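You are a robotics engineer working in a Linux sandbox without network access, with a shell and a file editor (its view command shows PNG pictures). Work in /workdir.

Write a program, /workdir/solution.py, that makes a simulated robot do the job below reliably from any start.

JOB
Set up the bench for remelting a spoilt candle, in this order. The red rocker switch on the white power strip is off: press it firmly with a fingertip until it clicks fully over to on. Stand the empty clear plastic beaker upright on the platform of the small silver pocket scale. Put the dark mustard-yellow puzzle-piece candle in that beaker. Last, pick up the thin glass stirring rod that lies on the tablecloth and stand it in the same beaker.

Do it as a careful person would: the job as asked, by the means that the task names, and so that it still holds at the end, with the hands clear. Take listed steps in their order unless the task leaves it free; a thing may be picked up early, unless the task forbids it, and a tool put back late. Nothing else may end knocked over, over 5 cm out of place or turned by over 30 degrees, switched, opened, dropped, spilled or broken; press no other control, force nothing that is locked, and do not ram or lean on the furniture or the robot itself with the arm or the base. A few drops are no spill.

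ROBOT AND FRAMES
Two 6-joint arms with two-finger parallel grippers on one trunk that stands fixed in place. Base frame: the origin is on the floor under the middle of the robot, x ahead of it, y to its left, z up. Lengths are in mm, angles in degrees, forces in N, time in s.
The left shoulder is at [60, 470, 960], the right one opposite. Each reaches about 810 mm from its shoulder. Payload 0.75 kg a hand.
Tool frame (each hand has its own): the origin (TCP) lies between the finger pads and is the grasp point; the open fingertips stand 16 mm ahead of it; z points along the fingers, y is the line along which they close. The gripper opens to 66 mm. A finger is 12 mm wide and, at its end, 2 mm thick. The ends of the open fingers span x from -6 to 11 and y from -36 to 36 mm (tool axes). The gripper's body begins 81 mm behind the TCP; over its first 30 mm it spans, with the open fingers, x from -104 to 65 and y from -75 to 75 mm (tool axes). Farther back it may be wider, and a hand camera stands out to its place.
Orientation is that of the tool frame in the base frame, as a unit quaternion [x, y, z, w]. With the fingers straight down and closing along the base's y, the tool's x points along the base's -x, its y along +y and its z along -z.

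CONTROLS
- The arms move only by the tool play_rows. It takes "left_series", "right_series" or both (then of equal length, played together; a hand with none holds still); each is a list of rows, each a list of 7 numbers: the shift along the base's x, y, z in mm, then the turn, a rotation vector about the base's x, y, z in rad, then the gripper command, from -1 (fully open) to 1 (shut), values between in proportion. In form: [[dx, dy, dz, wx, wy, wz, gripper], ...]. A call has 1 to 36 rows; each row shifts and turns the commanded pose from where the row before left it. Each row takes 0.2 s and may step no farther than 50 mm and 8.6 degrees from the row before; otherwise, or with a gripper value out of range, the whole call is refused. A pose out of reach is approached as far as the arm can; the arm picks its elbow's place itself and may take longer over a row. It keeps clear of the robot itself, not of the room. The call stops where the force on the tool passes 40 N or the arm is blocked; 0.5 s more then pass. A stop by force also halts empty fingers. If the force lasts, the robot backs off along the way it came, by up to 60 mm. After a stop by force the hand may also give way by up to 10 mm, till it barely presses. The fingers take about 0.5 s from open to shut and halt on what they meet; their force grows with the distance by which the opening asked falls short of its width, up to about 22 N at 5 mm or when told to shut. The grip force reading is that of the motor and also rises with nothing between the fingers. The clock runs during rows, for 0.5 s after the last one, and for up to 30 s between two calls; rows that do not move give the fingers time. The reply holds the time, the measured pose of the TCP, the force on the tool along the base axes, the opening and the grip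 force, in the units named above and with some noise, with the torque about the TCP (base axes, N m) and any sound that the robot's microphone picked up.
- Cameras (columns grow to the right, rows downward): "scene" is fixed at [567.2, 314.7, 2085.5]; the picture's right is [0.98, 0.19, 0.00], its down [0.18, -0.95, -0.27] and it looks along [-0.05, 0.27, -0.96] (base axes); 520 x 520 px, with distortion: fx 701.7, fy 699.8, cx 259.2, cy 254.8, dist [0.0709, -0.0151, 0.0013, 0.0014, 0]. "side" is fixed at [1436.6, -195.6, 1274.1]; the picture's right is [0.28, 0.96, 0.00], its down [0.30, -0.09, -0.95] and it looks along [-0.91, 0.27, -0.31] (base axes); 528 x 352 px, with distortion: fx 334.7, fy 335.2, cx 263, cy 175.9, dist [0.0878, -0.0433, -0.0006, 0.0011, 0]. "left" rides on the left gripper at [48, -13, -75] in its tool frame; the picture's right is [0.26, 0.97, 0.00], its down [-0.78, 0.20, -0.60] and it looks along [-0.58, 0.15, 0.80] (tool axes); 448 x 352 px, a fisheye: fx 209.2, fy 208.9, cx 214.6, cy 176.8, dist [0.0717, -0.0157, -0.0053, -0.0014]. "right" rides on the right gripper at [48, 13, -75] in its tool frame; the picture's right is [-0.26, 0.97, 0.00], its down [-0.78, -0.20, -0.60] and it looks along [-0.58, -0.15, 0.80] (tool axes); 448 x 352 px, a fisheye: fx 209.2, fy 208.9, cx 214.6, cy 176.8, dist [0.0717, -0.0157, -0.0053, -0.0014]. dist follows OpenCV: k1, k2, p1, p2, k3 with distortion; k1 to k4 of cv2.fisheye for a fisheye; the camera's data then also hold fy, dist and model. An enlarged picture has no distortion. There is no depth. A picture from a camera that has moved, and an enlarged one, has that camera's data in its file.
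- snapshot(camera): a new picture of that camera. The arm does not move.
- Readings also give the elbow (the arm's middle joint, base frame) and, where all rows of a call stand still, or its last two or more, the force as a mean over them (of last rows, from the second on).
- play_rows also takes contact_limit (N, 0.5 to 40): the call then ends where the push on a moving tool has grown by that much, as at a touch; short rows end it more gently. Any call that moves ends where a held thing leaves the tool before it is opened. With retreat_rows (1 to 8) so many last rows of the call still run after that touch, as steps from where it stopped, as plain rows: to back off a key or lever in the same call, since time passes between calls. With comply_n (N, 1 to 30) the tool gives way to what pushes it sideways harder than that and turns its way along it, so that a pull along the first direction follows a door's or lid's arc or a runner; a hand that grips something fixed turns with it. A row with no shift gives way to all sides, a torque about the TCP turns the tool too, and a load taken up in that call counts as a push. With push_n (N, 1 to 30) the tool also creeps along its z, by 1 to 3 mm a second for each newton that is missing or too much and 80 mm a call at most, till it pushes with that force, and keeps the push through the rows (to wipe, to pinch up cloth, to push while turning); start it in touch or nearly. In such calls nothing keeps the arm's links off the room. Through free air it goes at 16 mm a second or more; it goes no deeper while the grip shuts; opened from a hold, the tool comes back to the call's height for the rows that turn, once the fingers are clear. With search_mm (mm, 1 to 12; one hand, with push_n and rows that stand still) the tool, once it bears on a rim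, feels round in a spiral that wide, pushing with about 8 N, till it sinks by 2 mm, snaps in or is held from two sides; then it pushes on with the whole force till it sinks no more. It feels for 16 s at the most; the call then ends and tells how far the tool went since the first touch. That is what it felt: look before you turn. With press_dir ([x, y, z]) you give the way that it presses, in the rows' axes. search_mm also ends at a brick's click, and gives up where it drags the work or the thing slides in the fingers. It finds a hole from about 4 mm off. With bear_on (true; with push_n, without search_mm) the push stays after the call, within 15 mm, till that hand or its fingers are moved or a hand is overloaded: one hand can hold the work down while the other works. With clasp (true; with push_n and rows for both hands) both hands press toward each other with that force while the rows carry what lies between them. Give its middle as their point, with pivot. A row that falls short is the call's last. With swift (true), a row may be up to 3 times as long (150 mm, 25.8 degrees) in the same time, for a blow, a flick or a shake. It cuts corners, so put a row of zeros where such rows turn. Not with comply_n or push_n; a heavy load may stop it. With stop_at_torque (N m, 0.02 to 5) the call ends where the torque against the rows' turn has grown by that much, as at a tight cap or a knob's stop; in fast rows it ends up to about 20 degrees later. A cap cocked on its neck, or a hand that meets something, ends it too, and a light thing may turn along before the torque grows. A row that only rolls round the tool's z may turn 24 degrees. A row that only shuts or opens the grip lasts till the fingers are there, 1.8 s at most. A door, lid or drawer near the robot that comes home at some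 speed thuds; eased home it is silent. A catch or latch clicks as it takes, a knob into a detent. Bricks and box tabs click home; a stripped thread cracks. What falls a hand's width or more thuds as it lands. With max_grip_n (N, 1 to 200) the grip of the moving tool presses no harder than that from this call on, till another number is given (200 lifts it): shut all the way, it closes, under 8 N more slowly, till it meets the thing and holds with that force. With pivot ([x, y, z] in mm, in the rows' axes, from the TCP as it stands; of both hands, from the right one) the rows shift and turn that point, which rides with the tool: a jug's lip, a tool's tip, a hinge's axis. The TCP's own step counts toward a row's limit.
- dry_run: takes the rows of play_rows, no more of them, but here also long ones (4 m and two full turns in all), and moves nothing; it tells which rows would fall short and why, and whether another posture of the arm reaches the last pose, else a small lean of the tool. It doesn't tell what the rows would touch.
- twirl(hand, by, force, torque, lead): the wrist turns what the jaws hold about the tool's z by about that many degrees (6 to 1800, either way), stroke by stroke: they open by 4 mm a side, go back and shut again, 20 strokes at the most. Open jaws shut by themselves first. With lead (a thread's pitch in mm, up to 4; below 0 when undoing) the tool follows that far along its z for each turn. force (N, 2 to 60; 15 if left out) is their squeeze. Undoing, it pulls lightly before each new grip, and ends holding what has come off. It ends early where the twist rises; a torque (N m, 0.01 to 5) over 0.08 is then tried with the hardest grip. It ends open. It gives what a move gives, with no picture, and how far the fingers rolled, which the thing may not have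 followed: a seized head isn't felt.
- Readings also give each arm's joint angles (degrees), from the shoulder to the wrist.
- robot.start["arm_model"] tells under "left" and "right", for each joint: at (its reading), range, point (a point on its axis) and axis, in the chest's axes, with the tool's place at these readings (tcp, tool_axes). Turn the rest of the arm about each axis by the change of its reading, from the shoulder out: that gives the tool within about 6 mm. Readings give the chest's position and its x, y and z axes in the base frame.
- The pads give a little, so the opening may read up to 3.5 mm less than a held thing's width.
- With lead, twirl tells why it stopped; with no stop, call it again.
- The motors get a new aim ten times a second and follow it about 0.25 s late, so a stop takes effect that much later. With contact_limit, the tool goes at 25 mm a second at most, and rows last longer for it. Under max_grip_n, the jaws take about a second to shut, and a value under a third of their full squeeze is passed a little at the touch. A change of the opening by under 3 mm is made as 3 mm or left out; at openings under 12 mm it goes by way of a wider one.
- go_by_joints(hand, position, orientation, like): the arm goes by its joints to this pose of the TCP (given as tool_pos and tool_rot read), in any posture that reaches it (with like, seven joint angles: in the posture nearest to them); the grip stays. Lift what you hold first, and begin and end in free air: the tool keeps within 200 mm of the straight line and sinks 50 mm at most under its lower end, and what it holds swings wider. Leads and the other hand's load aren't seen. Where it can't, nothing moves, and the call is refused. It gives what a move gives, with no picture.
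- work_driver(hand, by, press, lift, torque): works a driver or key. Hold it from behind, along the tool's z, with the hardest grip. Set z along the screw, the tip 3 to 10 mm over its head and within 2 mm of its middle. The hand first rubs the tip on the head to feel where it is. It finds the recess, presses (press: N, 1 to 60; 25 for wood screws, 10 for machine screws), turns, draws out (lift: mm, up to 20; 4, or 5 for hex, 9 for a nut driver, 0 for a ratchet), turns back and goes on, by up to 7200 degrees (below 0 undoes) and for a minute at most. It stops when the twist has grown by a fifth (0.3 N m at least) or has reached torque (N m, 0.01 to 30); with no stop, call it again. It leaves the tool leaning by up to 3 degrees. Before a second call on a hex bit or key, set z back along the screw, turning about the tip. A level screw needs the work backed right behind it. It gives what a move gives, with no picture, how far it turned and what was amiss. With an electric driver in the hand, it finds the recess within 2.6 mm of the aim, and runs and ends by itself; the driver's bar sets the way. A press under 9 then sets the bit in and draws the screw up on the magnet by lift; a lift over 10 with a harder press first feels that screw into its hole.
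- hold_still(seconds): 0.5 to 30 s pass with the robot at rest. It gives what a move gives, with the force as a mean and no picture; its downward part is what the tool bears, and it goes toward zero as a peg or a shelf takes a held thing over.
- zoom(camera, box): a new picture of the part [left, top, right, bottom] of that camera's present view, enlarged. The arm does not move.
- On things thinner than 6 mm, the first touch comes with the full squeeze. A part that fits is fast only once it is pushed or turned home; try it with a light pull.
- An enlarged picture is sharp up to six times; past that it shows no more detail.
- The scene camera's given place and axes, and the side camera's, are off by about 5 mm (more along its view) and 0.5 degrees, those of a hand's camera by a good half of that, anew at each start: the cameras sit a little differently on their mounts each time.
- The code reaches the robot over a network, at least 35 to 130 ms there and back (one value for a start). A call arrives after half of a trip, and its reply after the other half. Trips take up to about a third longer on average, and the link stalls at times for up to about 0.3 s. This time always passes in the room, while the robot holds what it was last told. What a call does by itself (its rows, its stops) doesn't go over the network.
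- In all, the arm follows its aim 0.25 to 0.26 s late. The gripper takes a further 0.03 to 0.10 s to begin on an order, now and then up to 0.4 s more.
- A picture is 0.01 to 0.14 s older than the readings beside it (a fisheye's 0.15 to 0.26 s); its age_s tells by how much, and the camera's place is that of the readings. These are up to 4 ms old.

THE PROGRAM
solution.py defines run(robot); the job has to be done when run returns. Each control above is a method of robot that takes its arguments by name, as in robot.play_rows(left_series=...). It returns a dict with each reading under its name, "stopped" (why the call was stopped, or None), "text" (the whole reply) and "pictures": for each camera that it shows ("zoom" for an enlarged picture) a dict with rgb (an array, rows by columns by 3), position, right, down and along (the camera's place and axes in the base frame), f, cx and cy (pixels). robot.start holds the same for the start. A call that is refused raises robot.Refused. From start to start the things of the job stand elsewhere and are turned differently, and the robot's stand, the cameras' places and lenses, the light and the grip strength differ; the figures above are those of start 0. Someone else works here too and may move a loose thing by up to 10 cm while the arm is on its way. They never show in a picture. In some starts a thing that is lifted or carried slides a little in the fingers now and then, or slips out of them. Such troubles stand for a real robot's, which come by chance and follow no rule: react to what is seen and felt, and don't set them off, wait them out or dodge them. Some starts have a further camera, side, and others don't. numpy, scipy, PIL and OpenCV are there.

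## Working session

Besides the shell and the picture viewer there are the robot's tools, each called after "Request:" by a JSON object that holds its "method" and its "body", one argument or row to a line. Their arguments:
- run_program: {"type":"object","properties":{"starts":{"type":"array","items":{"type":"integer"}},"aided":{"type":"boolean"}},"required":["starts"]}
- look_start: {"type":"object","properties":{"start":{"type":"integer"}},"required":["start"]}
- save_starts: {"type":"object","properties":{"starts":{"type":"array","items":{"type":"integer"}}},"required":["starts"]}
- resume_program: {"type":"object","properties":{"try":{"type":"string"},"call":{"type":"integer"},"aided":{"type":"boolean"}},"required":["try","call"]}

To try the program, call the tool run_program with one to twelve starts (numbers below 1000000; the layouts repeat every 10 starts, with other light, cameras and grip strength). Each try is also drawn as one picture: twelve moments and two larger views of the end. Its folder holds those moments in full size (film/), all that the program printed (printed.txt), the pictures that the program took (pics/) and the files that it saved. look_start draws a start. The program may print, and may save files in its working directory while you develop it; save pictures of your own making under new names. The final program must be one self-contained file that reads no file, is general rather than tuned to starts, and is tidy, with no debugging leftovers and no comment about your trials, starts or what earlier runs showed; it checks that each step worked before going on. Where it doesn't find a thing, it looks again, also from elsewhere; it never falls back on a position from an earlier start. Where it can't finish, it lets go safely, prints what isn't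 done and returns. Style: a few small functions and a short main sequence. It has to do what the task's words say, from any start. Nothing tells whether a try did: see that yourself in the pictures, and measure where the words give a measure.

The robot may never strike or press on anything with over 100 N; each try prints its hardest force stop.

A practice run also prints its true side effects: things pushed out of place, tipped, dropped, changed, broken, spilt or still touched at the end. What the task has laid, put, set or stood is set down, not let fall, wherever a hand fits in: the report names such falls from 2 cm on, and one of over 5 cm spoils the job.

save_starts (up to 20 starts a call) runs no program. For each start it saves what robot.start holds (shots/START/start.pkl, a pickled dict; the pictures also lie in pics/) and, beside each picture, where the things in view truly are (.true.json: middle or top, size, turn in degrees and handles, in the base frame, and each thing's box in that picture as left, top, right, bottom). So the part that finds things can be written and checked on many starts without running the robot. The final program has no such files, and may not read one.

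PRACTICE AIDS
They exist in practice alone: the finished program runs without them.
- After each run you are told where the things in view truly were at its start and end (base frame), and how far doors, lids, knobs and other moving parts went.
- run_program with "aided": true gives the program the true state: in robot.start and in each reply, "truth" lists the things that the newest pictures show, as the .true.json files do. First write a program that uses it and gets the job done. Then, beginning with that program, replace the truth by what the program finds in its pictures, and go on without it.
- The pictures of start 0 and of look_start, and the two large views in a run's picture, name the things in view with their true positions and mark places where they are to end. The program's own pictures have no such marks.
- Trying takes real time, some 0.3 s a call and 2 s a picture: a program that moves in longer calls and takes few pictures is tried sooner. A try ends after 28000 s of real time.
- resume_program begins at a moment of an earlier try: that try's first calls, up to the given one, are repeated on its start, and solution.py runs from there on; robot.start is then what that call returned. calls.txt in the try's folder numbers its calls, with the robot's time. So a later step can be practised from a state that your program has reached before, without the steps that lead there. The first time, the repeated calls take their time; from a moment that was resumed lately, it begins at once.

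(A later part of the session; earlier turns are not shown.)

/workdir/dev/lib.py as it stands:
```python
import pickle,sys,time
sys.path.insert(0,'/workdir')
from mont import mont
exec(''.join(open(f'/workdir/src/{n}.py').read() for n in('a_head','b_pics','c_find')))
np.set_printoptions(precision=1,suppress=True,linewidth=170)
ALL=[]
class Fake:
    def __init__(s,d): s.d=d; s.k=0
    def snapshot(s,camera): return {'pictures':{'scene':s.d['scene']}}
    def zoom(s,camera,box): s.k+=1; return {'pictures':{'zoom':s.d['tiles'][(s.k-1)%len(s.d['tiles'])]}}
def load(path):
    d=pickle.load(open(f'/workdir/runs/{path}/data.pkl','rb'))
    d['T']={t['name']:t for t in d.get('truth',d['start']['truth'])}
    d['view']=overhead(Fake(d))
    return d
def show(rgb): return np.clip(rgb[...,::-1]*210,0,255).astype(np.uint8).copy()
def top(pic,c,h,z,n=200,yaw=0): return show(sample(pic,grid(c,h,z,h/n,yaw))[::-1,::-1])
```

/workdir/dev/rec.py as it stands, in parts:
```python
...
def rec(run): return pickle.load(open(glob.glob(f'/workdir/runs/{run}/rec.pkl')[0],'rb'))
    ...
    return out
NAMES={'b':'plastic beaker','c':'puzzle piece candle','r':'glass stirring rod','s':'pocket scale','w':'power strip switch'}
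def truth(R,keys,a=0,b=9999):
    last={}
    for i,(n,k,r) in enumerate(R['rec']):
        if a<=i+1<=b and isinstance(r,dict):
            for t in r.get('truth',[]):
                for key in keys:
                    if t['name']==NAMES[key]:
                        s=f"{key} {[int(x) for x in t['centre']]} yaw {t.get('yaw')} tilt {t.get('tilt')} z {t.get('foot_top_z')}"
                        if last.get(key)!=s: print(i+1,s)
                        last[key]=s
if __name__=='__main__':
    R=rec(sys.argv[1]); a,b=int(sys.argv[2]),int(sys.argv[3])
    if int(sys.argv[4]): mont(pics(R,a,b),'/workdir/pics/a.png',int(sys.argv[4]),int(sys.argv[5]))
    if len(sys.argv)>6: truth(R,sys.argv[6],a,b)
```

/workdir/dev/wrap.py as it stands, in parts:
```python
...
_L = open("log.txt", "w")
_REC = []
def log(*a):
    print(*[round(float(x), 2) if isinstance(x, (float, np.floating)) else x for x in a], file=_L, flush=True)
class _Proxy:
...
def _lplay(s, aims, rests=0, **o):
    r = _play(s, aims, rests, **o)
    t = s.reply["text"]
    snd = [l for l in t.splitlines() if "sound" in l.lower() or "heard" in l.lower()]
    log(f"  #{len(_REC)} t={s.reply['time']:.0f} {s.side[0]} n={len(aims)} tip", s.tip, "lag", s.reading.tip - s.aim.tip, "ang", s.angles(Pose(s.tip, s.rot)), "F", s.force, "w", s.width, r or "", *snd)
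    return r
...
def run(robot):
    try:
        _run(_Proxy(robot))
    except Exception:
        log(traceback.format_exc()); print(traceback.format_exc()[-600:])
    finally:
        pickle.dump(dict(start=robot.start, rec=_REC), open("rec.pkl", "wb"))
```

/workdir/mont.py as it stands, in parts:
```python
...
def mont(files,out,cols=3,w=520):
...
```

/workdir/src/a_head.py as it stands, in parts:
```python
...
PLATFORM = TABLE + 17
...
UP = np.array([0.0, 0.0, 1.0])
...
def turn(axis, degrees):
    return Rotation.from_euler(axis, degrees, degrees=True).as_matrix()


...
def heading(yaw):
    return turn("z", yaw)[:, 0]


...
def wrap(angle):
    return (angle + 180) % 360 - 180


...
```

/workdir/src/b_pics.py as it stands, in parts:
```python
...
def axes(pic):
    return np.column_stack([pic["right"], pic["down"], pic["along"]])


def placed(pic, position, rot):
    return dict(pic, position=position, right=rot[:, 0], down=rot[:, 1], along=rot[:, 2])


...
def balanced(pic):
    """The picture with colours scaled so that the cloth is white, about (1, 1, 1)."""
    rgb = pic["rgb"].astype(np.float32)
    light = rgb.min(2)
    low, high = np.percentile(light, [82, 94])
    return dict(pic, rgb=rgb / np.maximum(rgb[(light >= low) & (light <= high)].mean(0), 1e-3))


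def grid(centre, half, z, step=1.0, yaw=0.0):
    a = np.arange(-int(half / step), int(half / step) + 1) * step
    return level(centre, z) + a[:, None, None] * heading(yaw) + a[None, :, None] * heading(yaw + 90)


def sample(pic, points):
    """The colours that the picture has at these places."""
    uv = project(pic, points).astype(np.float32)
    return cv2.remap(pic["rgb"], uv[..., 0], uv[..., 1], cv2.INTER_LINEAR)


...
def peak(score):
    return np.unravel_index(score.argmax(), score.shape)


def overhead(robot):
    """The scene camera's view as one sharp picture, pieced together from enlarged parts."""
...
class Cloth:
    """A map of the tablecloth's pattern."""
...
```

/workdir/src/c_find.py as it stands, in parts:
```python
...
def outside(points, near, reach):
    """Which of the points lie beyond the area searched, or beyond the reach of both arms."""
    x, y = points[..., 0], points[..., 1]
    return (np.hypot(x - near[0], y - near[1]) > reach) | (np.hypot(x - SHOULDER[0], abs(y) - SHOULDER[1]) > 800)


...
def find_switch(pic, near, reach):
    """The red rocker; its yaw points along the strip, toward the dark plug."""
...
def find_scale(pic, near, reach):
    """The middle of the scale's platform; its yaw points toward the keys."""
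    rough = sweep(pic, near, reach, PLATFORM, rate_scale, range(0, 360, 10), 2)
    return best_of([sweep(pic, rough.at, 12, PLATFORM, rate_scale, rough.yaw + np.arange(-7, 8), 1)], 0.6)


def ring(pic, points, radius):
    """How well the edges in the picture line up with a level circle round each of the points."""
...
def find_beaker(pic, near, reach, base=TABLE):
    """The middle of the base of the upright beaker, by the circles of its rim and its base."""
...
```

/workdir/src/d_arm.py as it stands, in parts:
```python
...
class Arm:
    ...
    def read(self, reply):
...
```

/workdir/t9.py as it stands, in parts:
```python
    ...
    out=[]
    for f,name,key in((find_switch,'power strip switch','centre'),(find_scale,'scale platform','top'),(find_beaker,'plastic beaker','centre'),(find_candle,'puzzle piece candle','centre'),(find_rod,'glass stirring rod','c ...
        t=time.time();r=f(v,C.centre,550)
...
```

```bash
cd /workdir; grep -h "^plan\|^sight\|Error\|Trouble\|heard" runs/015_start0/log.txt | cut -c1-170; sed -n '/found rod/,$p' runs/015_start0/log.txt | cut -c1-170 | head -20;  for s in 1 5 6 8; do echo == $s; grep -h "^plan\|Error\|Trouble\|heard\|None" runs/015_start$s/log.txt | grep -v "^heard" | cut -c1-170; done
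```

```text
sight find_switch Thing(at=array([473.4, 837.8, 793. ]), yaw=45.0, score=0.6800413987783503) was [472.9 837.3 793. ] sure True
sight find_switch Thing(at=array([472.9, 837.4, 793. ]), yaw=228.8140754699707, score=0.6895105123906354) was [473.4 837.8 793. ] sure True
  #45 t=37 l n=1 tip [487.3 837.4 792.8] lag [-0.1 -0.7  6. ] ang [47.5 15.1 -0.2] F [ 0.6  0.9 12.1] w 0.0  heard: click
heard: click dict_keys(['stopped', 'text', 'time', 'left_tool_pos', 'left_tool_rot', 'left_contact_force', 'left_torque', 'left_grip_width', 'left_finger_force', 'left_jo
sight find_switch None was [472.9 837.4 793. ] sure True
plan 26.52 left 40 -1 -17.52 37.8
sight find_beaker Thing(at=array([748. , 500.7, 760. ]), yaw=0, score=0.4288414) was [747.  499.7 760. ] sure True
sight find_beaker Thing(at=array([748. , 499.7, 760. ]), yaw=0, score=0.5575224) was [748.  500.7 760. ] sure True
sight find_beaker Thing(at=array([747. , 500.7, 760. ]), yaw=0, score=0.4364407) was [748.  500.7 760. ] sure True
sight find_scale Thing(at=array([636. , 655.8, 777. ]), yaw=226, score=0.7029579281806946) was [636.9 655.3 777. ] sure True
sight find_beaker Thing(at=array([648. , 660.8, 796.2]), yaw=0, score=0.3767486) was [636.  655.8 777. ] sure True
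sight find_beaker Thing(at=array([641. , 661.8, 777. ]), yaw=0, score=0.5342573) was [636.  655.8 777. ] sure True
plan 26.5 left 180 20 0 4 18.27 (27, 6)
sight find_candle Thing(at=array([630.7, 412.8, 760. ]), yaw=102, score=0.88694024) was [629.1 414.4 760. ] sure True
sight find_candle Thing(at=array([630.7, 413.9, 760. ]), yaw=102, score=0.8474244) was [630.7 412.8 760. ] sure True
sight find_beaker Thing(at=array([642. , 661.8, 777. ]), yaw=0, score=0.42014608) was [641.  661.8 777. ] sure True
sight find_beaker Thing(at=array([642. , 660.8, 777. ]), yaw=0, score=0.45915288) was [642.  661.8 777. ] sure True
plan -9.98 left 0.0 -1 10 45 12 (8.103921945628862, array([646. , 640.8, 780. ]))
sight find_rod None was [525.2 251.4 762.5] sure False
sight find_rod Thing(at=array([586.5, 246.3, 762.5]), yaw=133.5, score=0.5126535296440125) was [525.2 251.4 762.5] sure False
sight find_beaker None was [642.  660.8 777. ] sure False
sight find_beaker Thing(at=array([639. , 660.8, 777. ]), yaw=0, score=0.42108527) was [642.  660.8 777. ] sure True
found rod Thing(at=array([525.2, 251.4, 762.5]), yaw=46.0, score=1.0150771141052246)
plan -9.98 left 0.0 -1 10 45 12 (8.103921945628862, array([646. , 640.8, 780. ]))
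  #165 t=153 l n=17 tip [583.1 313.6 828.6] lag [-1.5  2.6 -0.3] ang [44.8 -9.3 -0.5] F [4.8 0.1 5.6] w 26.0 
  look #167 sure=False jump [0. 0. 0.] [0. 0. 0.] tip [583.1 313.6 828.6] q [12.6, 46.1, 0.0, 60.6, 11.1, 77.5, 57.0]
sight find_rod None was [525.2 251.4 762.5] sure False
  #169 t=155 l n=2 tip [545.3 282.7 772.8] lag [ -7.4   3.7 -16.1] ang [ 45.6 -10.    1.2] F [17.7 -4.6 -3.4] w 26.0 
  #170 t=156 l n=1 tip [551.7 279.1 783.8] lag [ -8.1   3.3 -13.2] ang [45.9 -9.9  0.9] F [-14.7   5.9  -2.2] w 26.0 
  look #172 sure=False jump [0. 0. 0.] [0. 0. 0.] tip [551.7 279.1 783.8] q [17.0, 46.2, 0.0, 69.7, 11.8, 69.1, 61.2]
sight find_rod Thing(at=array([586.5, 246.3, 762.5]), yaw=133.5, score=0.5126535296440125) was [525.2 251.4 762.5] sure False
  #174 t=159 l n=2 tip [550.3 279.9 771. ] lag [-2.1  0.5  0.2] ang [45.8 -9.3  0.1] F [ 5.5 -1.7  5.7] w 26.0 
  #175 t=160 l n=1 tip [547.6 281.  758.1] lag [-6.5  1.9 -4.7] ang [45.7 -9.8  0.9] F [-17.7   5.9   4.7] w 26.0 
  #176 t=161 l n=1 tip [553.7 279.6 762.8] lag [-5.3  2.  -4.8] ang [45.5 -9.5  0.4] F [-21.    5.9   3. ] w 26.0 
  #177 t=162 l n=1 tip [552.6 280.1 757.1] lag [-6.2  2.4 -3.4] ang [45.6 -9.7  0.9] F [-17.5   5.2   5. ] w 26.0 
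  look #179 sure=False jump [0. 0. 0.] [0. 0. 0.] tip [552.6 280.1 757.1] q [16.9, 48.9, 0.0, 69.9, 11.9, 66.1, 60.4]
  #180 t=164 l n=0 tip [553. 280. 757.] lag [-5.8  2.4 -3.5] ang [45.9 -9.8  0.8] F [-17.4   4.6   4.5] w 0.0 
  #181 t=165 l n=4 tip [562.  276.6 781.2] lag [-10.5   4.4 -24.9] ang [45.9 -8.8 -1.8] F [ 0.1 -1.  -8.7] w 0.0 
  #182 t=166 l n=1 tip [564.8 275.6 791. ] lag [ -9.9   4.3 -23.9] ang [45.8 -8.4 -2.7] F [ 1.4 -0.6 -8.4] w 0.0 
  look #184 sure=False jump [0. 0. 0.] [0. 0. 0.] tip [564.8 275.6 791. ] q [16.8, 45.3, 0.0, 69.7, 12.3, 66.2, 60.4]
  #185 t=172 l n=23 tip [ 666.4  655.2 1044.3] lag [ 1.1 -0.6  0. ] ang [47.5 68.4  2.4] F [ 3.2 -1.8  6.3] w 0.0 
  look #187 sure=False jump [0. 0. 0.] [0. 0. 0.] tip [ 666.4  655.2 1044.3] q [-5.8, 23.0, 0.0, 83.8, -72.8, 39.3, 89.3]
== 1
  #43 t=38 l n=1 tip [529.5 257.5 792.1] lag [-1.  -0.5  8.6] ang [-0.2 15.4 -0.4] F [ 4.9 -3.3  9.5] w 0.0  heard: click
plan 17.76 left 35 -1 -88.62 -54.56
sight find_scale None was [513.7  23.2 777. ] sure True
sight find_beaker None was [513.7  23.2 777. ] sure True
plan 49.99 left 180 30 5 8 -45.38 (19, 6)
sight find_beaker None was [512.7  11.2 777. ] sure True
plan -5.07 right 0.0 -1 10 90 12 (6.269558703168865, array([494.7,  -0.8, 780. ]))
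sight find_beaker None was [512.7  11.2 777. ] sure False
sight find_beaker None was [512.7  11.2 777. ] sure True
== 5
  #45 t=38 l n=1 tip [576.8 391.4 792.2] lag [ 0.  -2.6  6.7] ang [ 0.7 16.  -0.2] F [-0.1 -0.8 12.3] w 0.0  heard: click
plan 46.32 left 45 1 -30.71 -52.46
sight find_beaker None was [508.7 -79.4 760. ] sure True
plan 11.52 left 30 -1 -70.0 -42.46
plan 15.78 left 180 15 0 0 -32.56 (31, 6)
plan -8.88 left 0.0 -1 15 300 12 (7.908739718025998, array([569.7, 169.6, 780. ]))
sight find_beaker None was [559.7 151.6 777. ] sure False
== 6
  #43 t=35 l n=1 tip [579.1 393.2 791.8] lag [-2.5  0.9  3. ] ang [ 3.4 15.   0.3] F [0.3 0.  6.9] w 0.0  heard: click
plan 1.95 left 10 -1 -80.21 -71.73
sight find_scale None was [561.9 159.7 777. ] sure True
sight find_beaker None was [561.9 159.7 777. ] sure True
plan 74.33 left 180 20 5 -16 -31.82 (27, 6)
sight find_beaker None was [564.9 156.7 777. ] sure True
plan -8.92 left 0.0 -1 15 300 12 (7.908739718025998, array([575.9, 174.7, 780. ]))
sight find_rod None was [332.9 119.7 762.5] sure True
sight find_beaker None was [565.9 156.7 777. ] sure False
== 8
  #43 t=33 l n=1 tip [528.8 312.7 794. ] lag [-1.9  0.5  7.7] ang [ 0.3 15.7  0.9] F [ 1.9 -0.7  8.6] w 0.0  heard: click
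plan 19.24 left 35 1 -24.36 -51.3
plan 45.46 left 180 20 5 -12 -41.1 (27, 6)
sight find_beaker None was [517.5  70.9 777. ] sure True
plan -8.54 left 0.0 -1 10 345 12 (7.2397083745307, array([500.5,  57.9, 780. ]))
sight find_beaker None was [516.5  71.9 777. ] sure False
sight find_beaker None was [516.5  71.9 777. ] sure True
```

View /workdir/runs/015_start5/film.png

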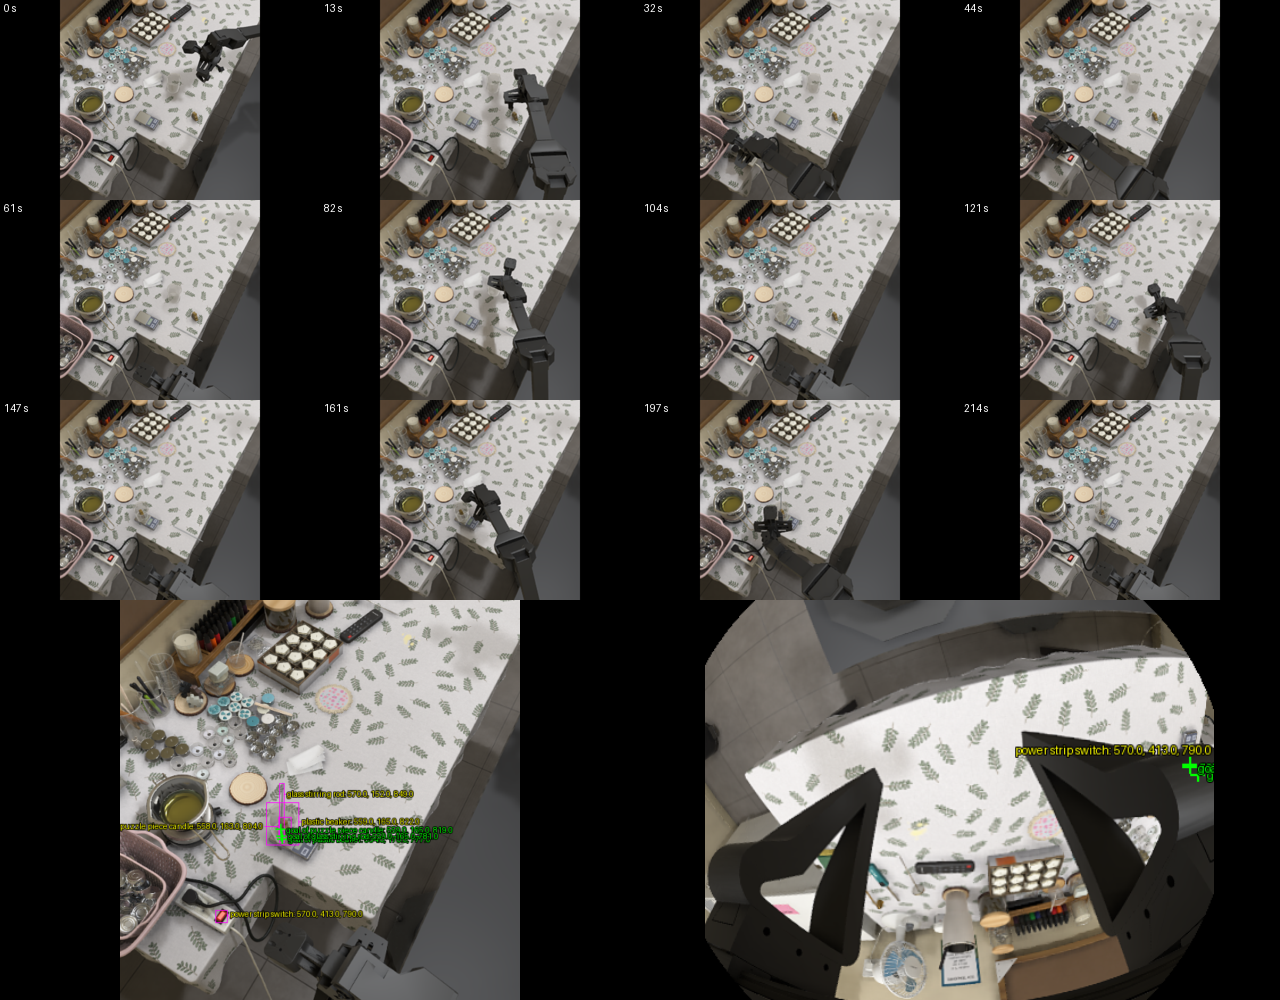

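```bash
cd /workdir && cat >> dev/rec.py <<'E'
class FakeRec:
    def __init__(s,R,i): s.R=R; s.i=i
    def snapshot(s,camera): s.i+=1; return s.R['rec'][s.i-1][2]
    def zoom(s,camera,box): s.i+=1; return s.R['rec'][s.i-1][2]
def views(R):
    "[(index, stitched view, truth dict)]"
    out=[]
    for i,(n,k,r) in enumerate(R['rec']):
        if n=='snapshot' and k['camera']=='scene':
            out.append((i,overhead(FakeRec(R,i)),{t['name']:t for t in r.get('truth',[])}))
    return out
def looks(R):
    "[(index, located wide pic, zoom pic or None, truth, look record)]"
    out=[]
    for i,(n,k,r) in enumerate(R['rec']):
        if n=='look':
            raw=list(R['rec'][i-1][2]['pictures'].values())[0]; pic=dict(r,rgb=balanced(raw)['rgb']); z=None
            if i+1<len(R['rec']) and R['rec'][i+1][0]=='zoom' and R['rec'][i+1][1]['camera']!='scene':
                zr=R['rec'][i+1][2]['pictures']['zoom']; spin=axes(pic)@axes(raw).T
                z=placed(balanced(zr),pic['position'],spin@axes(zr))
            out.append((i+1,pic,z,{t['name']:t for t in R['rec'][i-1][2].get('truth',[])},k))
    return out
E
cat > t18.py <<'E'
exec(open('/workdir/dev/rec.py').read().replace("__name__=='__main__'","False"))
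ims=[]
for s in (0,1,5,6,8):
    R=rec(f'015_start{s}'); V=views(R)
    if s==0:
        v=V[-2][1]; cv2.imwrite('pics/b.png',top(v,(520,380),260,762,400))
    sc=find_scale(V[0][1],Cloth(V[0][1]).centre,550)
    for i,v,T in V[-3:]:
        ims.append(top(v,sc.at,85,840,170))
ims=[ims[3*j+i] for i in range(3) for j in range(5)]
mont(ims,'pics/a.png',5,340)
E
python3 t18.py
```

```text
(no output)
```

View /workdir/pics/a.png

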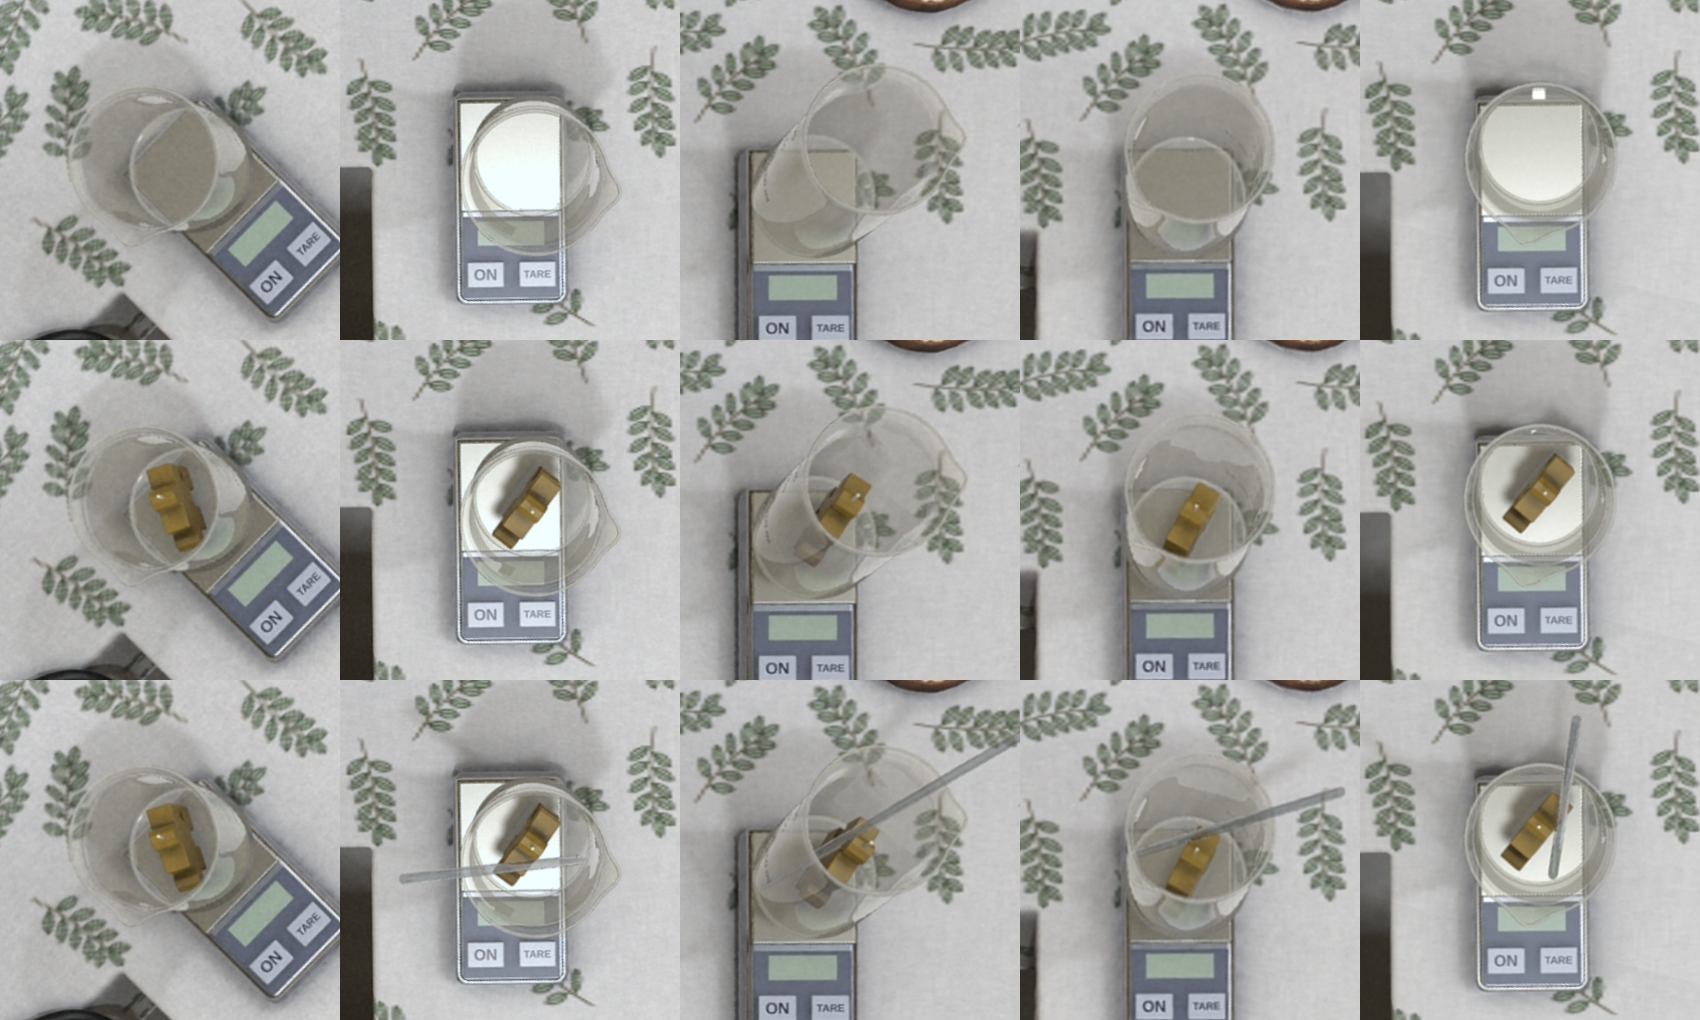

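View /workdir/pics/b.png

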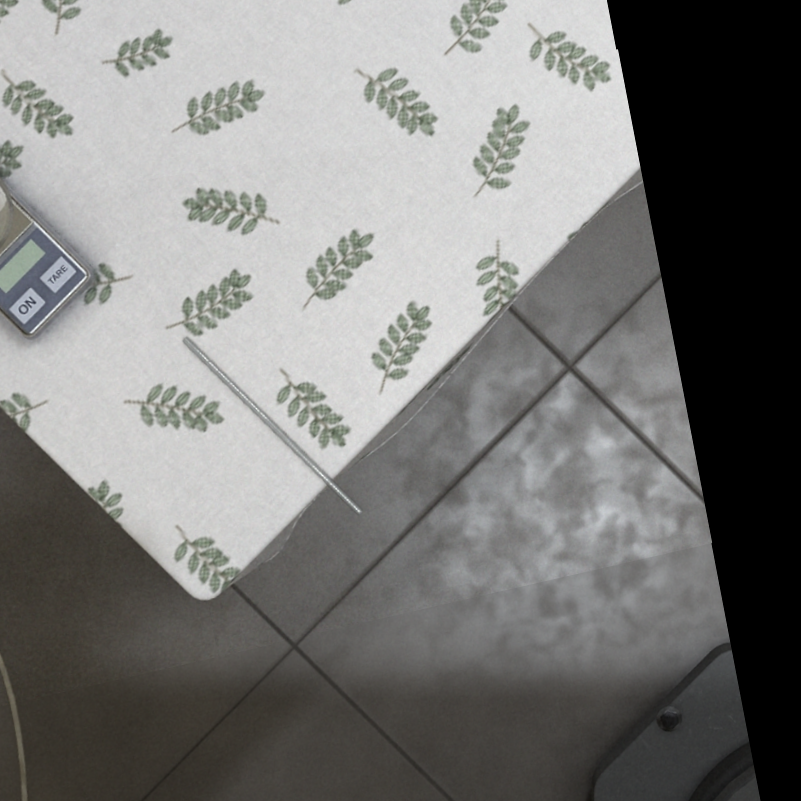

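```bash
cd /workdir
python3 - <<'E'
s=open('/workdir/dev/wrap.py').read()
s=s.replace("""    t = s.reply["text"]
""","""    t = s.reply["text"]
    _EST[len(_REC)] = dict(tip=s.tip, rot=s.rot, side=s.side, width=s.width)
""").replace("_REC = []\n","_REC = []\n_EST = {}\n").replace("rec=_REC)","rec=_REC, est=_EST)")
open('/workdir/dev/wrap.py','w').write(s)
E
cat > t19.py <<'E'
exec(open('/workdir/dev/rec.py').read().replace("__name__=='__main__'","False"))
import re
for run in sys.argv[1:]:
    R=rec(run); L=open(f'runs/{run}/log.txt').read()
    sc=np.array(eval(re.search(r'found scale Thing\(at=array\((\[.*?\])',L).group(1)))
    T0={t['name']:t for t in views(R)[0][2].values()}
    off=np.r_[(np.array(T0['scale platform']['top'] if 'top' in T0['scale platform'] else T0['scale platform']['centre'])-sc)[:2],0]
    print(run,'off',off,re.findall(r'plan [\d.]+ \w+ \d+ -?1 .*',L)[-1])
    last=None
    for m in re.finditer(r'  #(\d+) t=\d+ . n=\d+ tip \[(.*?)\] lag .*? ang \[(.*?)\] F .*? w ([\d.]+)',L):
        i=int(m.group(1)); tip=np.array(m.group(2).split(),float)+off; ang=np.array(m.group(3).split(),float); w=float(m.group(4))
        T={t['name']:t for t in R['rec'][i-1][2].get('truth',[])}
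        b=T.get('plastic beaker')
        if b and np.linalg.norm(b['centre']-tip)<60 and 'candle' not in L[:m.start()]:
            rel=(np.array(b['centre'])-tip)@turn('z',ang[0])
            print('  ',i,'w',w,'ang',ang[1:],'rel',rel,'tilt',b['tilt'],'z',b['foot_top_z'][0],'tipz',tip[2])
E
python3 t19.py 015_start1 015_start6 015_start8
```

```text
015_start1 off [-9.7 -3.2  0. ] plan 17.76 left 35 -1 -88.62 -54.56
   60 w 28.1 ang [35.7  7.7] rel [-14.2  29.9 -35.8] tilt 0 z 760.0 tipz 840.8
   61 w 28.1 ang [35.3  7.6] rel [-11.3  32.5 -26.3] tilt 0 z 760.0 tipz 831.3
   62 w 28.1 ang [35.2  7.5] rel [-11.2  33.5 -25.8] tilt 0 z 760.0 tipz 830.8
   63 w 28.1 ang [34.9  7.3] rel [-10.7  34.2 -26.8] tilt 0 z 760.0 tipz 831.8
   64 w 28.1 ang [35.   7.2] rel [-12.4  33.4 -30.5] tilt 0 z 760.0 tipz 835.5
   68 w 4.6 ang [35.   7.4] rel [ -5.3  28.8 -31.3] tilt 1 z 760.0 tipz 837.3
   69 w 4.2 ang [37.1  8.1] rel [ -4.6  28.2 -31.9] tilt 3 z 787.0 tipz 866.9
   70 w 4.2 ang [38.2  8.7] rel [ -3.4  28.1 -32.1] tilt 4 z 801.0 tipz 882.1
   73 w 4.2 ang [34.1  6.3] rel [ -6.8  30.6 -34.1] tilt 4 z 825.0 tipz 908.1
   77 w 4.2 ang [34.7  6.1] rel [ -4.1  29.2 -31.9] tilt 4 z 819.0 tipz 899.9
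   78 w 4.2 ang [34.3  6. ] rel [ -3.9  29.  -31.5] tilt 4 z 788.0 tipz 868.5
   79 w 4.2 ang [35.5  6.9] rel [ -2.5  29.1 -31.1] tilt 4 z 791.0 tipz 870.1
   80 w 4.2 ang [35.1  6.8] rel [ -3.1  29.  -30.9] tilt 4 z 787.0 tipz 865.9
   84 w 4.2 ang [35.5  6.9] rel [ -4.7  28.4 -33.1] tilt 4 z 780.0 tipz 861.1
   85 w 4.2 ang [35.5  6.9] rel [ -4.4  28.4 -32.9] tilt 4 z 776.0 tipz 856.9
   88 w 24.3 ang [35.5  6.8] rel [ -3.7  27.3 -33.6] tilt 0 z 777.0 tipz 855.6
015_start6 off [-7.9 10.3  0. ] plan 1.95 left 10 -1 -80.21 -71.73
   55 w 27.9 ang [7.6 5.7] rel [  0.9  35.8 -42.2] tilt 0 z 760.0 tipz 847.2
   60 w 27.9 ang [10.4  6.4] rel [ -4.1  36.2 -35.9] tilt 0 z 760.0 tipz 840.9
   61 w 27.9 ang [10.3  6.4] rel [ -4.7  35.5 -25. ] tilt 0 z 760.0 tipz 830.0
   62 w 27.9 ang [10.2  6.2] rel [ -3.9  35.6 -22.8] tilt 0 z 760.0 tipz 827.8
   63 w 27.9 ang [10.   6.3] rel [ -3.4  35.7 -23. ] tilt 0 z 760.0 tipz 828.0
   64 w 27.9 ang [10.   6.2] rel [ -4.6  35.1 -25.6] tilt 0 z 760.0 tipz 830.6
   68 w 3.5 ang [9.9 6.3] rel [ -2.9  33.  -23.8] tilt 3 z 760.0 tipz 830.8
   69 w 3.5 ang [12.4  7.5] rel [ -3.   33.3 -24.2] tilt 4 z 787.0 tipz 859.2
   70 w 3.5 ang [14.2  8.2] rel [ -2.1  33.7 -23.5] tilt 6 z 803.0 tipz 876.5
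   73 w 3.5 ang [9.7 4.2] rel [ -3.2  31.1 -26.8] tilt 1 z 823.0 tipz 895.8
   77 w 3.5 ang [10.1  5.8] rel [ -1.   32.5 -23.2] tilt 2 z 824.0 tipz 894.2
   78 w 3.5 ang [9.8 5.7] rel [ -0.9  32.8 -23. ] tilt 2 z 793.0 tipz 863.0
   82 w 3.5 ang [10.5  6.6] rel [ -2.2  33.4 -24.5] tilt 2 z 781.0 tipz 852.5
   83 w 3.5 ang [10.5  6.7] rel [ -1.4  33.2 -23.5] tilt 2 z 776.0 tipz 847.5
   86 w 24.4 ang [10.1  6.3] rel [  0.1  37.  -21.8] tilt 0 z 777.0 tipz 843.8
015_start8 off [-3.5 -6.9  0. ] plan 19.24 left 35 1 -24.36 -51.3
   60 w 28.1 ang [35.9 -7.3] rel [-16.  -30.8 -35.9] tilt 0 z 760.0 tipz 840.9
   61 w 28.1 ang [35.8 -7.3] rel [-13.5 -32.6 -27.8] tilt 0 z 760.0 tipz 832.8
   62 w 28.1 ang [35.8 -7.3] rel [-13.  -32.1 -27.3] tilt 0 z 760.0 tipz 832.3
   63 w 28.1 ang [35.4 -7. ] rel [-11.3 -32.3 -26.4] tilt 0 z 760.0 tipz 831.4
   64 w 28.1 ang [35.4 -6.9] rel [-12.6 -31.3 -30.3] tilt 0 z 760.0 tipz 835.3
   68 w 4.2 ang [35.4 -7.1] rel [ -6.8 -29.3 -29. ] tilt 1 z 760.0 tipz 835.0
   69 w 4.2 ang [37.6 -7.9] rel [ -5.6 -29.3 -28.9] tilt 3 z 787.0 tipz 863.9
   70 w 4.2 ang [38.8 -8.5] rel [ -5.6 -29.6 -28.7] tilt 4 z 802.0 tipz 879.7
   73 w 4.2 ang [35.6 -7.6] rel [ -9.8 -30.6 -31.1] tilt 1 z 835.0 tipz 912.1
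   77 w 4.2 ang [34.6 -7.8] rel [ -4.8 -29.9 -30.3] tilt 1 z 825.0 tipz 901.3
   78 w 4.2 ang [34.6 -7.8] rel [ -4.5 -30.3 -30.8] tilt 1 z 791.0 tipz 867.8
   82 w 4.2 ang [34.9 -7.6] rel [ -6.2 -30.2 -29.8] tilt 1 z 779.0 tipz 854.8
   83 w 4.2 ang [35.  -7.7] rel [ -5.6 -30.7 -29.5] tilt 1 z 777.0 tipz 852.5
   86 w 23.9 ang [34.6 -7.8] rel [ -3.3 -29.5 -27.6] tilt 0 z 777.0 tipz 849.6
```

```bash
cd /workdir && cat > dev/cache.py <<'E'
exec(open('/workdir/dev/rec.py').read().replace("__name__=='__main__'","False"))
import os
def cviews(run):
    p=f'/tmp/v_{run}.pkl'
    if not os.path.exists(p): pickle.dump(views(rec(run)),open(p,'wb'))
    return pickle.load(open(p,'rb'))
E
cat > t20.py <<'E'
exec(open('/workdir/dev/cache.py').read())
np.set_printoptions(precision=2)
ims=[]
for s in (0,1,5,6,8):
    V=cviews(f'015_start{s}'); C=Cloth(V[0][1]); sw=find_switch(V[0][1],C.centre,550); sc=find_scale(V[0][1],C.centre,550)
    off=np.array(V[0][2]['scale platform']['centre'])-sc.at
    for i,v,T in (V[0],V[-1]):
        ims.append(top(v,sw.at,30,792,100,sw.yaw))
        print(s,'centre',sample(v,grid(sw.at,4,792)).mean((0,1)),'strip',sample(v,grid(sw.at-22*heading(sw.yaw),4,788)).mean((0,1)),end=' | ')
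    print()
    for i,v,T in V:
        pts=grid(sc.at,75,PLATFORM+1); out=[]
        for r in (36.3,35,34):
            rim=ring(v,pts+90*UP,r)-9*outside(pts,sc.at,30); out.append((r,round(float(rim.max()),2),(pts[peak(rim)]+off-T['plastic beaker']['centre'])[:2].round(1).tolist()))
        f=find_beaker(v,sc.at,30,PLATFORM); print('   ',i,out,f and (round(float(f.score),2),(f.at+off-T['plastic beaker']['centre'])[:2]), 'scale',(lambda t:t and (round(float(t.score),2),t.at-sc.at))(find_scale(v,sc.at,60)))
mont(ims,'pics/a.png',10,200)
E
python3 t20.py
```

```text
Traceback (most recent call last):
  File "/workdir/t20.py", line 6, in <module>
    off=np.array(V[0][2]['scale platform']['centre'])-sc.at
                 ~~~~~~~~~~~~~~~~~~~~~~~~~^^^^^^^^^^
KeyError: 'centre'
```

View /workdir/pics/a.png

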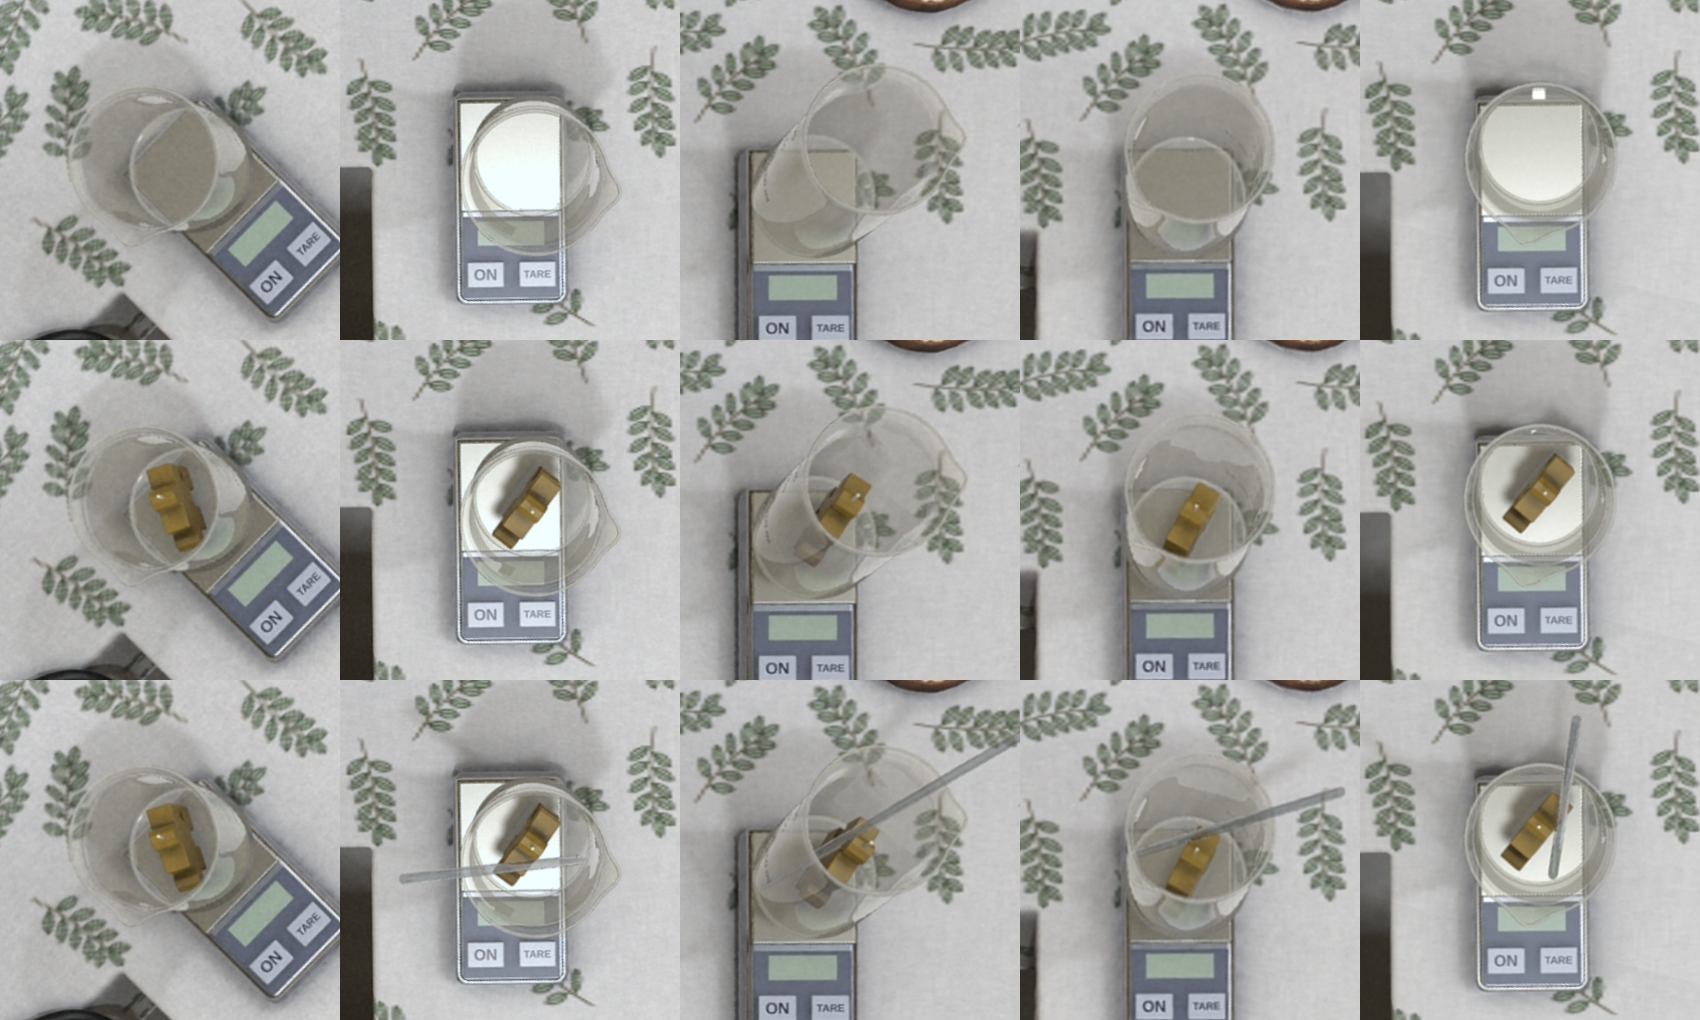

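```bash
cd /workdir && sed -i "s/\['scale platform'\]\['centre'\]/['scale platform']['top']/" t20.py && python3 t20.py
```

```text
0 centre [0.71 0.16 0.12] strip [1.   1.01 0.97] | 0 centre [1.21 0.69 0.63] strip [1.   1.   0.97] | 
    2 [(36.3, 0.46, [-113.0, 133.0]), (35, 0.47, [-117.0, 135.0]), (34, 0.48, [-117.0, 134.0])] None scale (0.93, array([-0.91,  0.49,  0.  ]))
    96 [(36.3, 0.53, [-1.0, 1.0]), (35, 0.57, [0.0, 0.0]), (34, 0.61, [0.0, -2.0])] (0.58, array([-1.,  1.])) scale (0.93, array([-0.91,  0.49,  0.  ]))
    154 [(36.3, 0.51, [-1.0, 1.0]), (35, 0.58, [0.0, 0.0]), (34, 0.6, [0.0, -1.0])] (0.57, array([-1.,  1.])) scale (0.93, array([-0.91,  0.49,  0.  ]))
    211 [(36.3, 0.53, [-1.0, 1.0]), (35, 0.57, [0.0, 0.0]), (34, 0.6, [0.0, -2.0])] (0.59, array([-1.,  1.])) scale (0.93, array([-0.91,  0.49,  0.  ]))
1 centre [0.74 0.18 0.13] strip [0.97 0.98 0.94] | 1 centre [1.14 0.76 0.69] strip [0.97 0.97 0.94] | 
    2 [(36.3, 0.49, [122.0, 123.0]), (35, 0.49, [119.0, 126.0]), (34, 0.51, [118.0, 127.0])] (0.41, array([108., 128.])) scale (0.92, array([0., 0., 0.]))
    96 [(36.3, 0.63, [-1.0, 0.0]), (35, 0.62, [2.0, 0.0]), (34, 0.62, [3.0, 0.0])] (0.64, array([-1.,  0.])) scale (0.78, array([-0.02,  1.  ,  0.  ]))
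    146 [(36.3, 0.64, [-2.0, 0.0]), (35, 0.63, [-2.0, 0.0]), (34, 0.62, [-1.0, -2.0])] (0.63, array([-2.,  0.])) scale (0.78, array([-0.02,  1.  ,  0.  ]))
    217 [(36.3, 0.64, [-2.0, 0.0]), (35, 0.61, [-2.0, 1.0]), (34, 0.58, [-1.0, -2.0])] (0.63, array([-2.,  0.])) scale (0.77, array([-0.02,  1.  ,  0.  ]))
5 centre [0.71 0.15 0.11] strip [1.01 1.02 0.99] | 5 centre [1.13 0.65 0.6 ] strip [0.98 0.99 0.96] | 
    2 [(36.3, 0.22, [27.0, 258.0]), (35, 0.19, [27.0, 258.0]), (34, 0.14, [26.0, 257.0])] None scale (0.91, array([0., 0., 0.]))
    63 [(36.3, 0.22, [59.0, 206.0]), (35, 0.18, [59.0, 206.0]), (34, 0.14, [58.0, 205.0])] None scale (0.91, array([-0.02,  1.  ,  0.  ]))
    114 [(36.3, 0.47, [1.0, 0.0]), (35, 0.38, [-1.0, 1.0]), (34, 0.4, [-3.0, 2.0])] (0.48, array([1., 0.])) scale (0.91, array([0., 0., 0.]))
    165 [(36.3, 0.49, [0.0, 0.0]), (35, 0.4, [-2.0, 1.0]), (34, 0.44, [-3.0, 2.0])] (0.46, array([0., 0.])) scale (0.91, array([-0.02,  1.  ,  0.  ]))
    226 [(36.3, 0.46, [0.0, 0.0]), (35, 0.38, [-1.0, 1.0]), (34, 0.42, [-3.0, 2.0])] (0.46, array([0., 0.])) scale (0.91, array([-0.02,  1.  ,  0.  ]))
6 centre [0.71 0.16 0.12] strip [0.98 0.99 0.96] | 6 centre [1.06 0.69 0.62] strip [0.97 0.97 0.94] | 
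    2 [(36.3, 0.47, [102.0, 147.0]), (35, 0.48, [101.0, 151.0]), (34, 0.51, [100.0, 153.0])] None scale (0.92, array([0., 0., 0.]))
    94 [(36.3, 0.54, [-1.0, 1.0]), (35, 0.54, [-1.0, 0.0]), (34, 0.63, [-5.0, 2.0])] (0.53, array([-1.,  0.])) scale (0.92, array([0., 0., 0.]))
    148 [(36.3, 0.56, [-1.0, 1.0]), (35, 0.54, [-2.0, 0.0]), (34, 0.6, [-4.0, 1.0])] (0.55, array([-1.,  0.])) scale (0.92, array([0., 0., 0.]))
    207 [(36.3, 0.51, [-1.0, 0.0]), (35, 0.49, [-1.0, 0.0]), (34, 0.53, [-4.0, 1.0])] (0.51, array([-1.,  0.])) scale (0.92, array([0., 0., 0.]))
8 centre [0.72 0.17 0.13] strip [0.95 0.95 0.92] | 8 centre [1.15 0.72 0.66] strip [0.94 0.95 0.92] | 
    2 [(36.3, 0.48, [71.0, 151.0]), (35, 0.49, [66.0, 151.0]), (34, 0.5, [65.0, 152.0])] (0.44, array([ 55., 152.])) scale (0.92, array([-0.03, -0.  ,  0.  ]))
    94 [(36.3, 0.63, [-1.0, -1.0]), (35, 0.64, [1.0, -1.0]), (34, 0.66, [0.0, -4.0])] (0.7, array([ 0., -1.])) scale (0.89, array([-0.03, -0.  ,  0.  ]))
    147 [(36.3, 0.66, [-0.0, -1.0]), (35, 0.6, [1.0, -1.0]), (34, 0.62, [4.0, -6.0])] (0.72, array([-0., -1.])) scale (0.88, array([-0.03, -0.  ,  0.  ]))
    209 [(36.3, 0.63, [-0.0, -1.0]), (35, 0.59, [-0.0, -2.0]), (34, 0.6, [1.0, -4.0])] (0.68, array([-0., -1.])) scale (0.88, array([-0.03, -0.  ,  0.  ]))
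```

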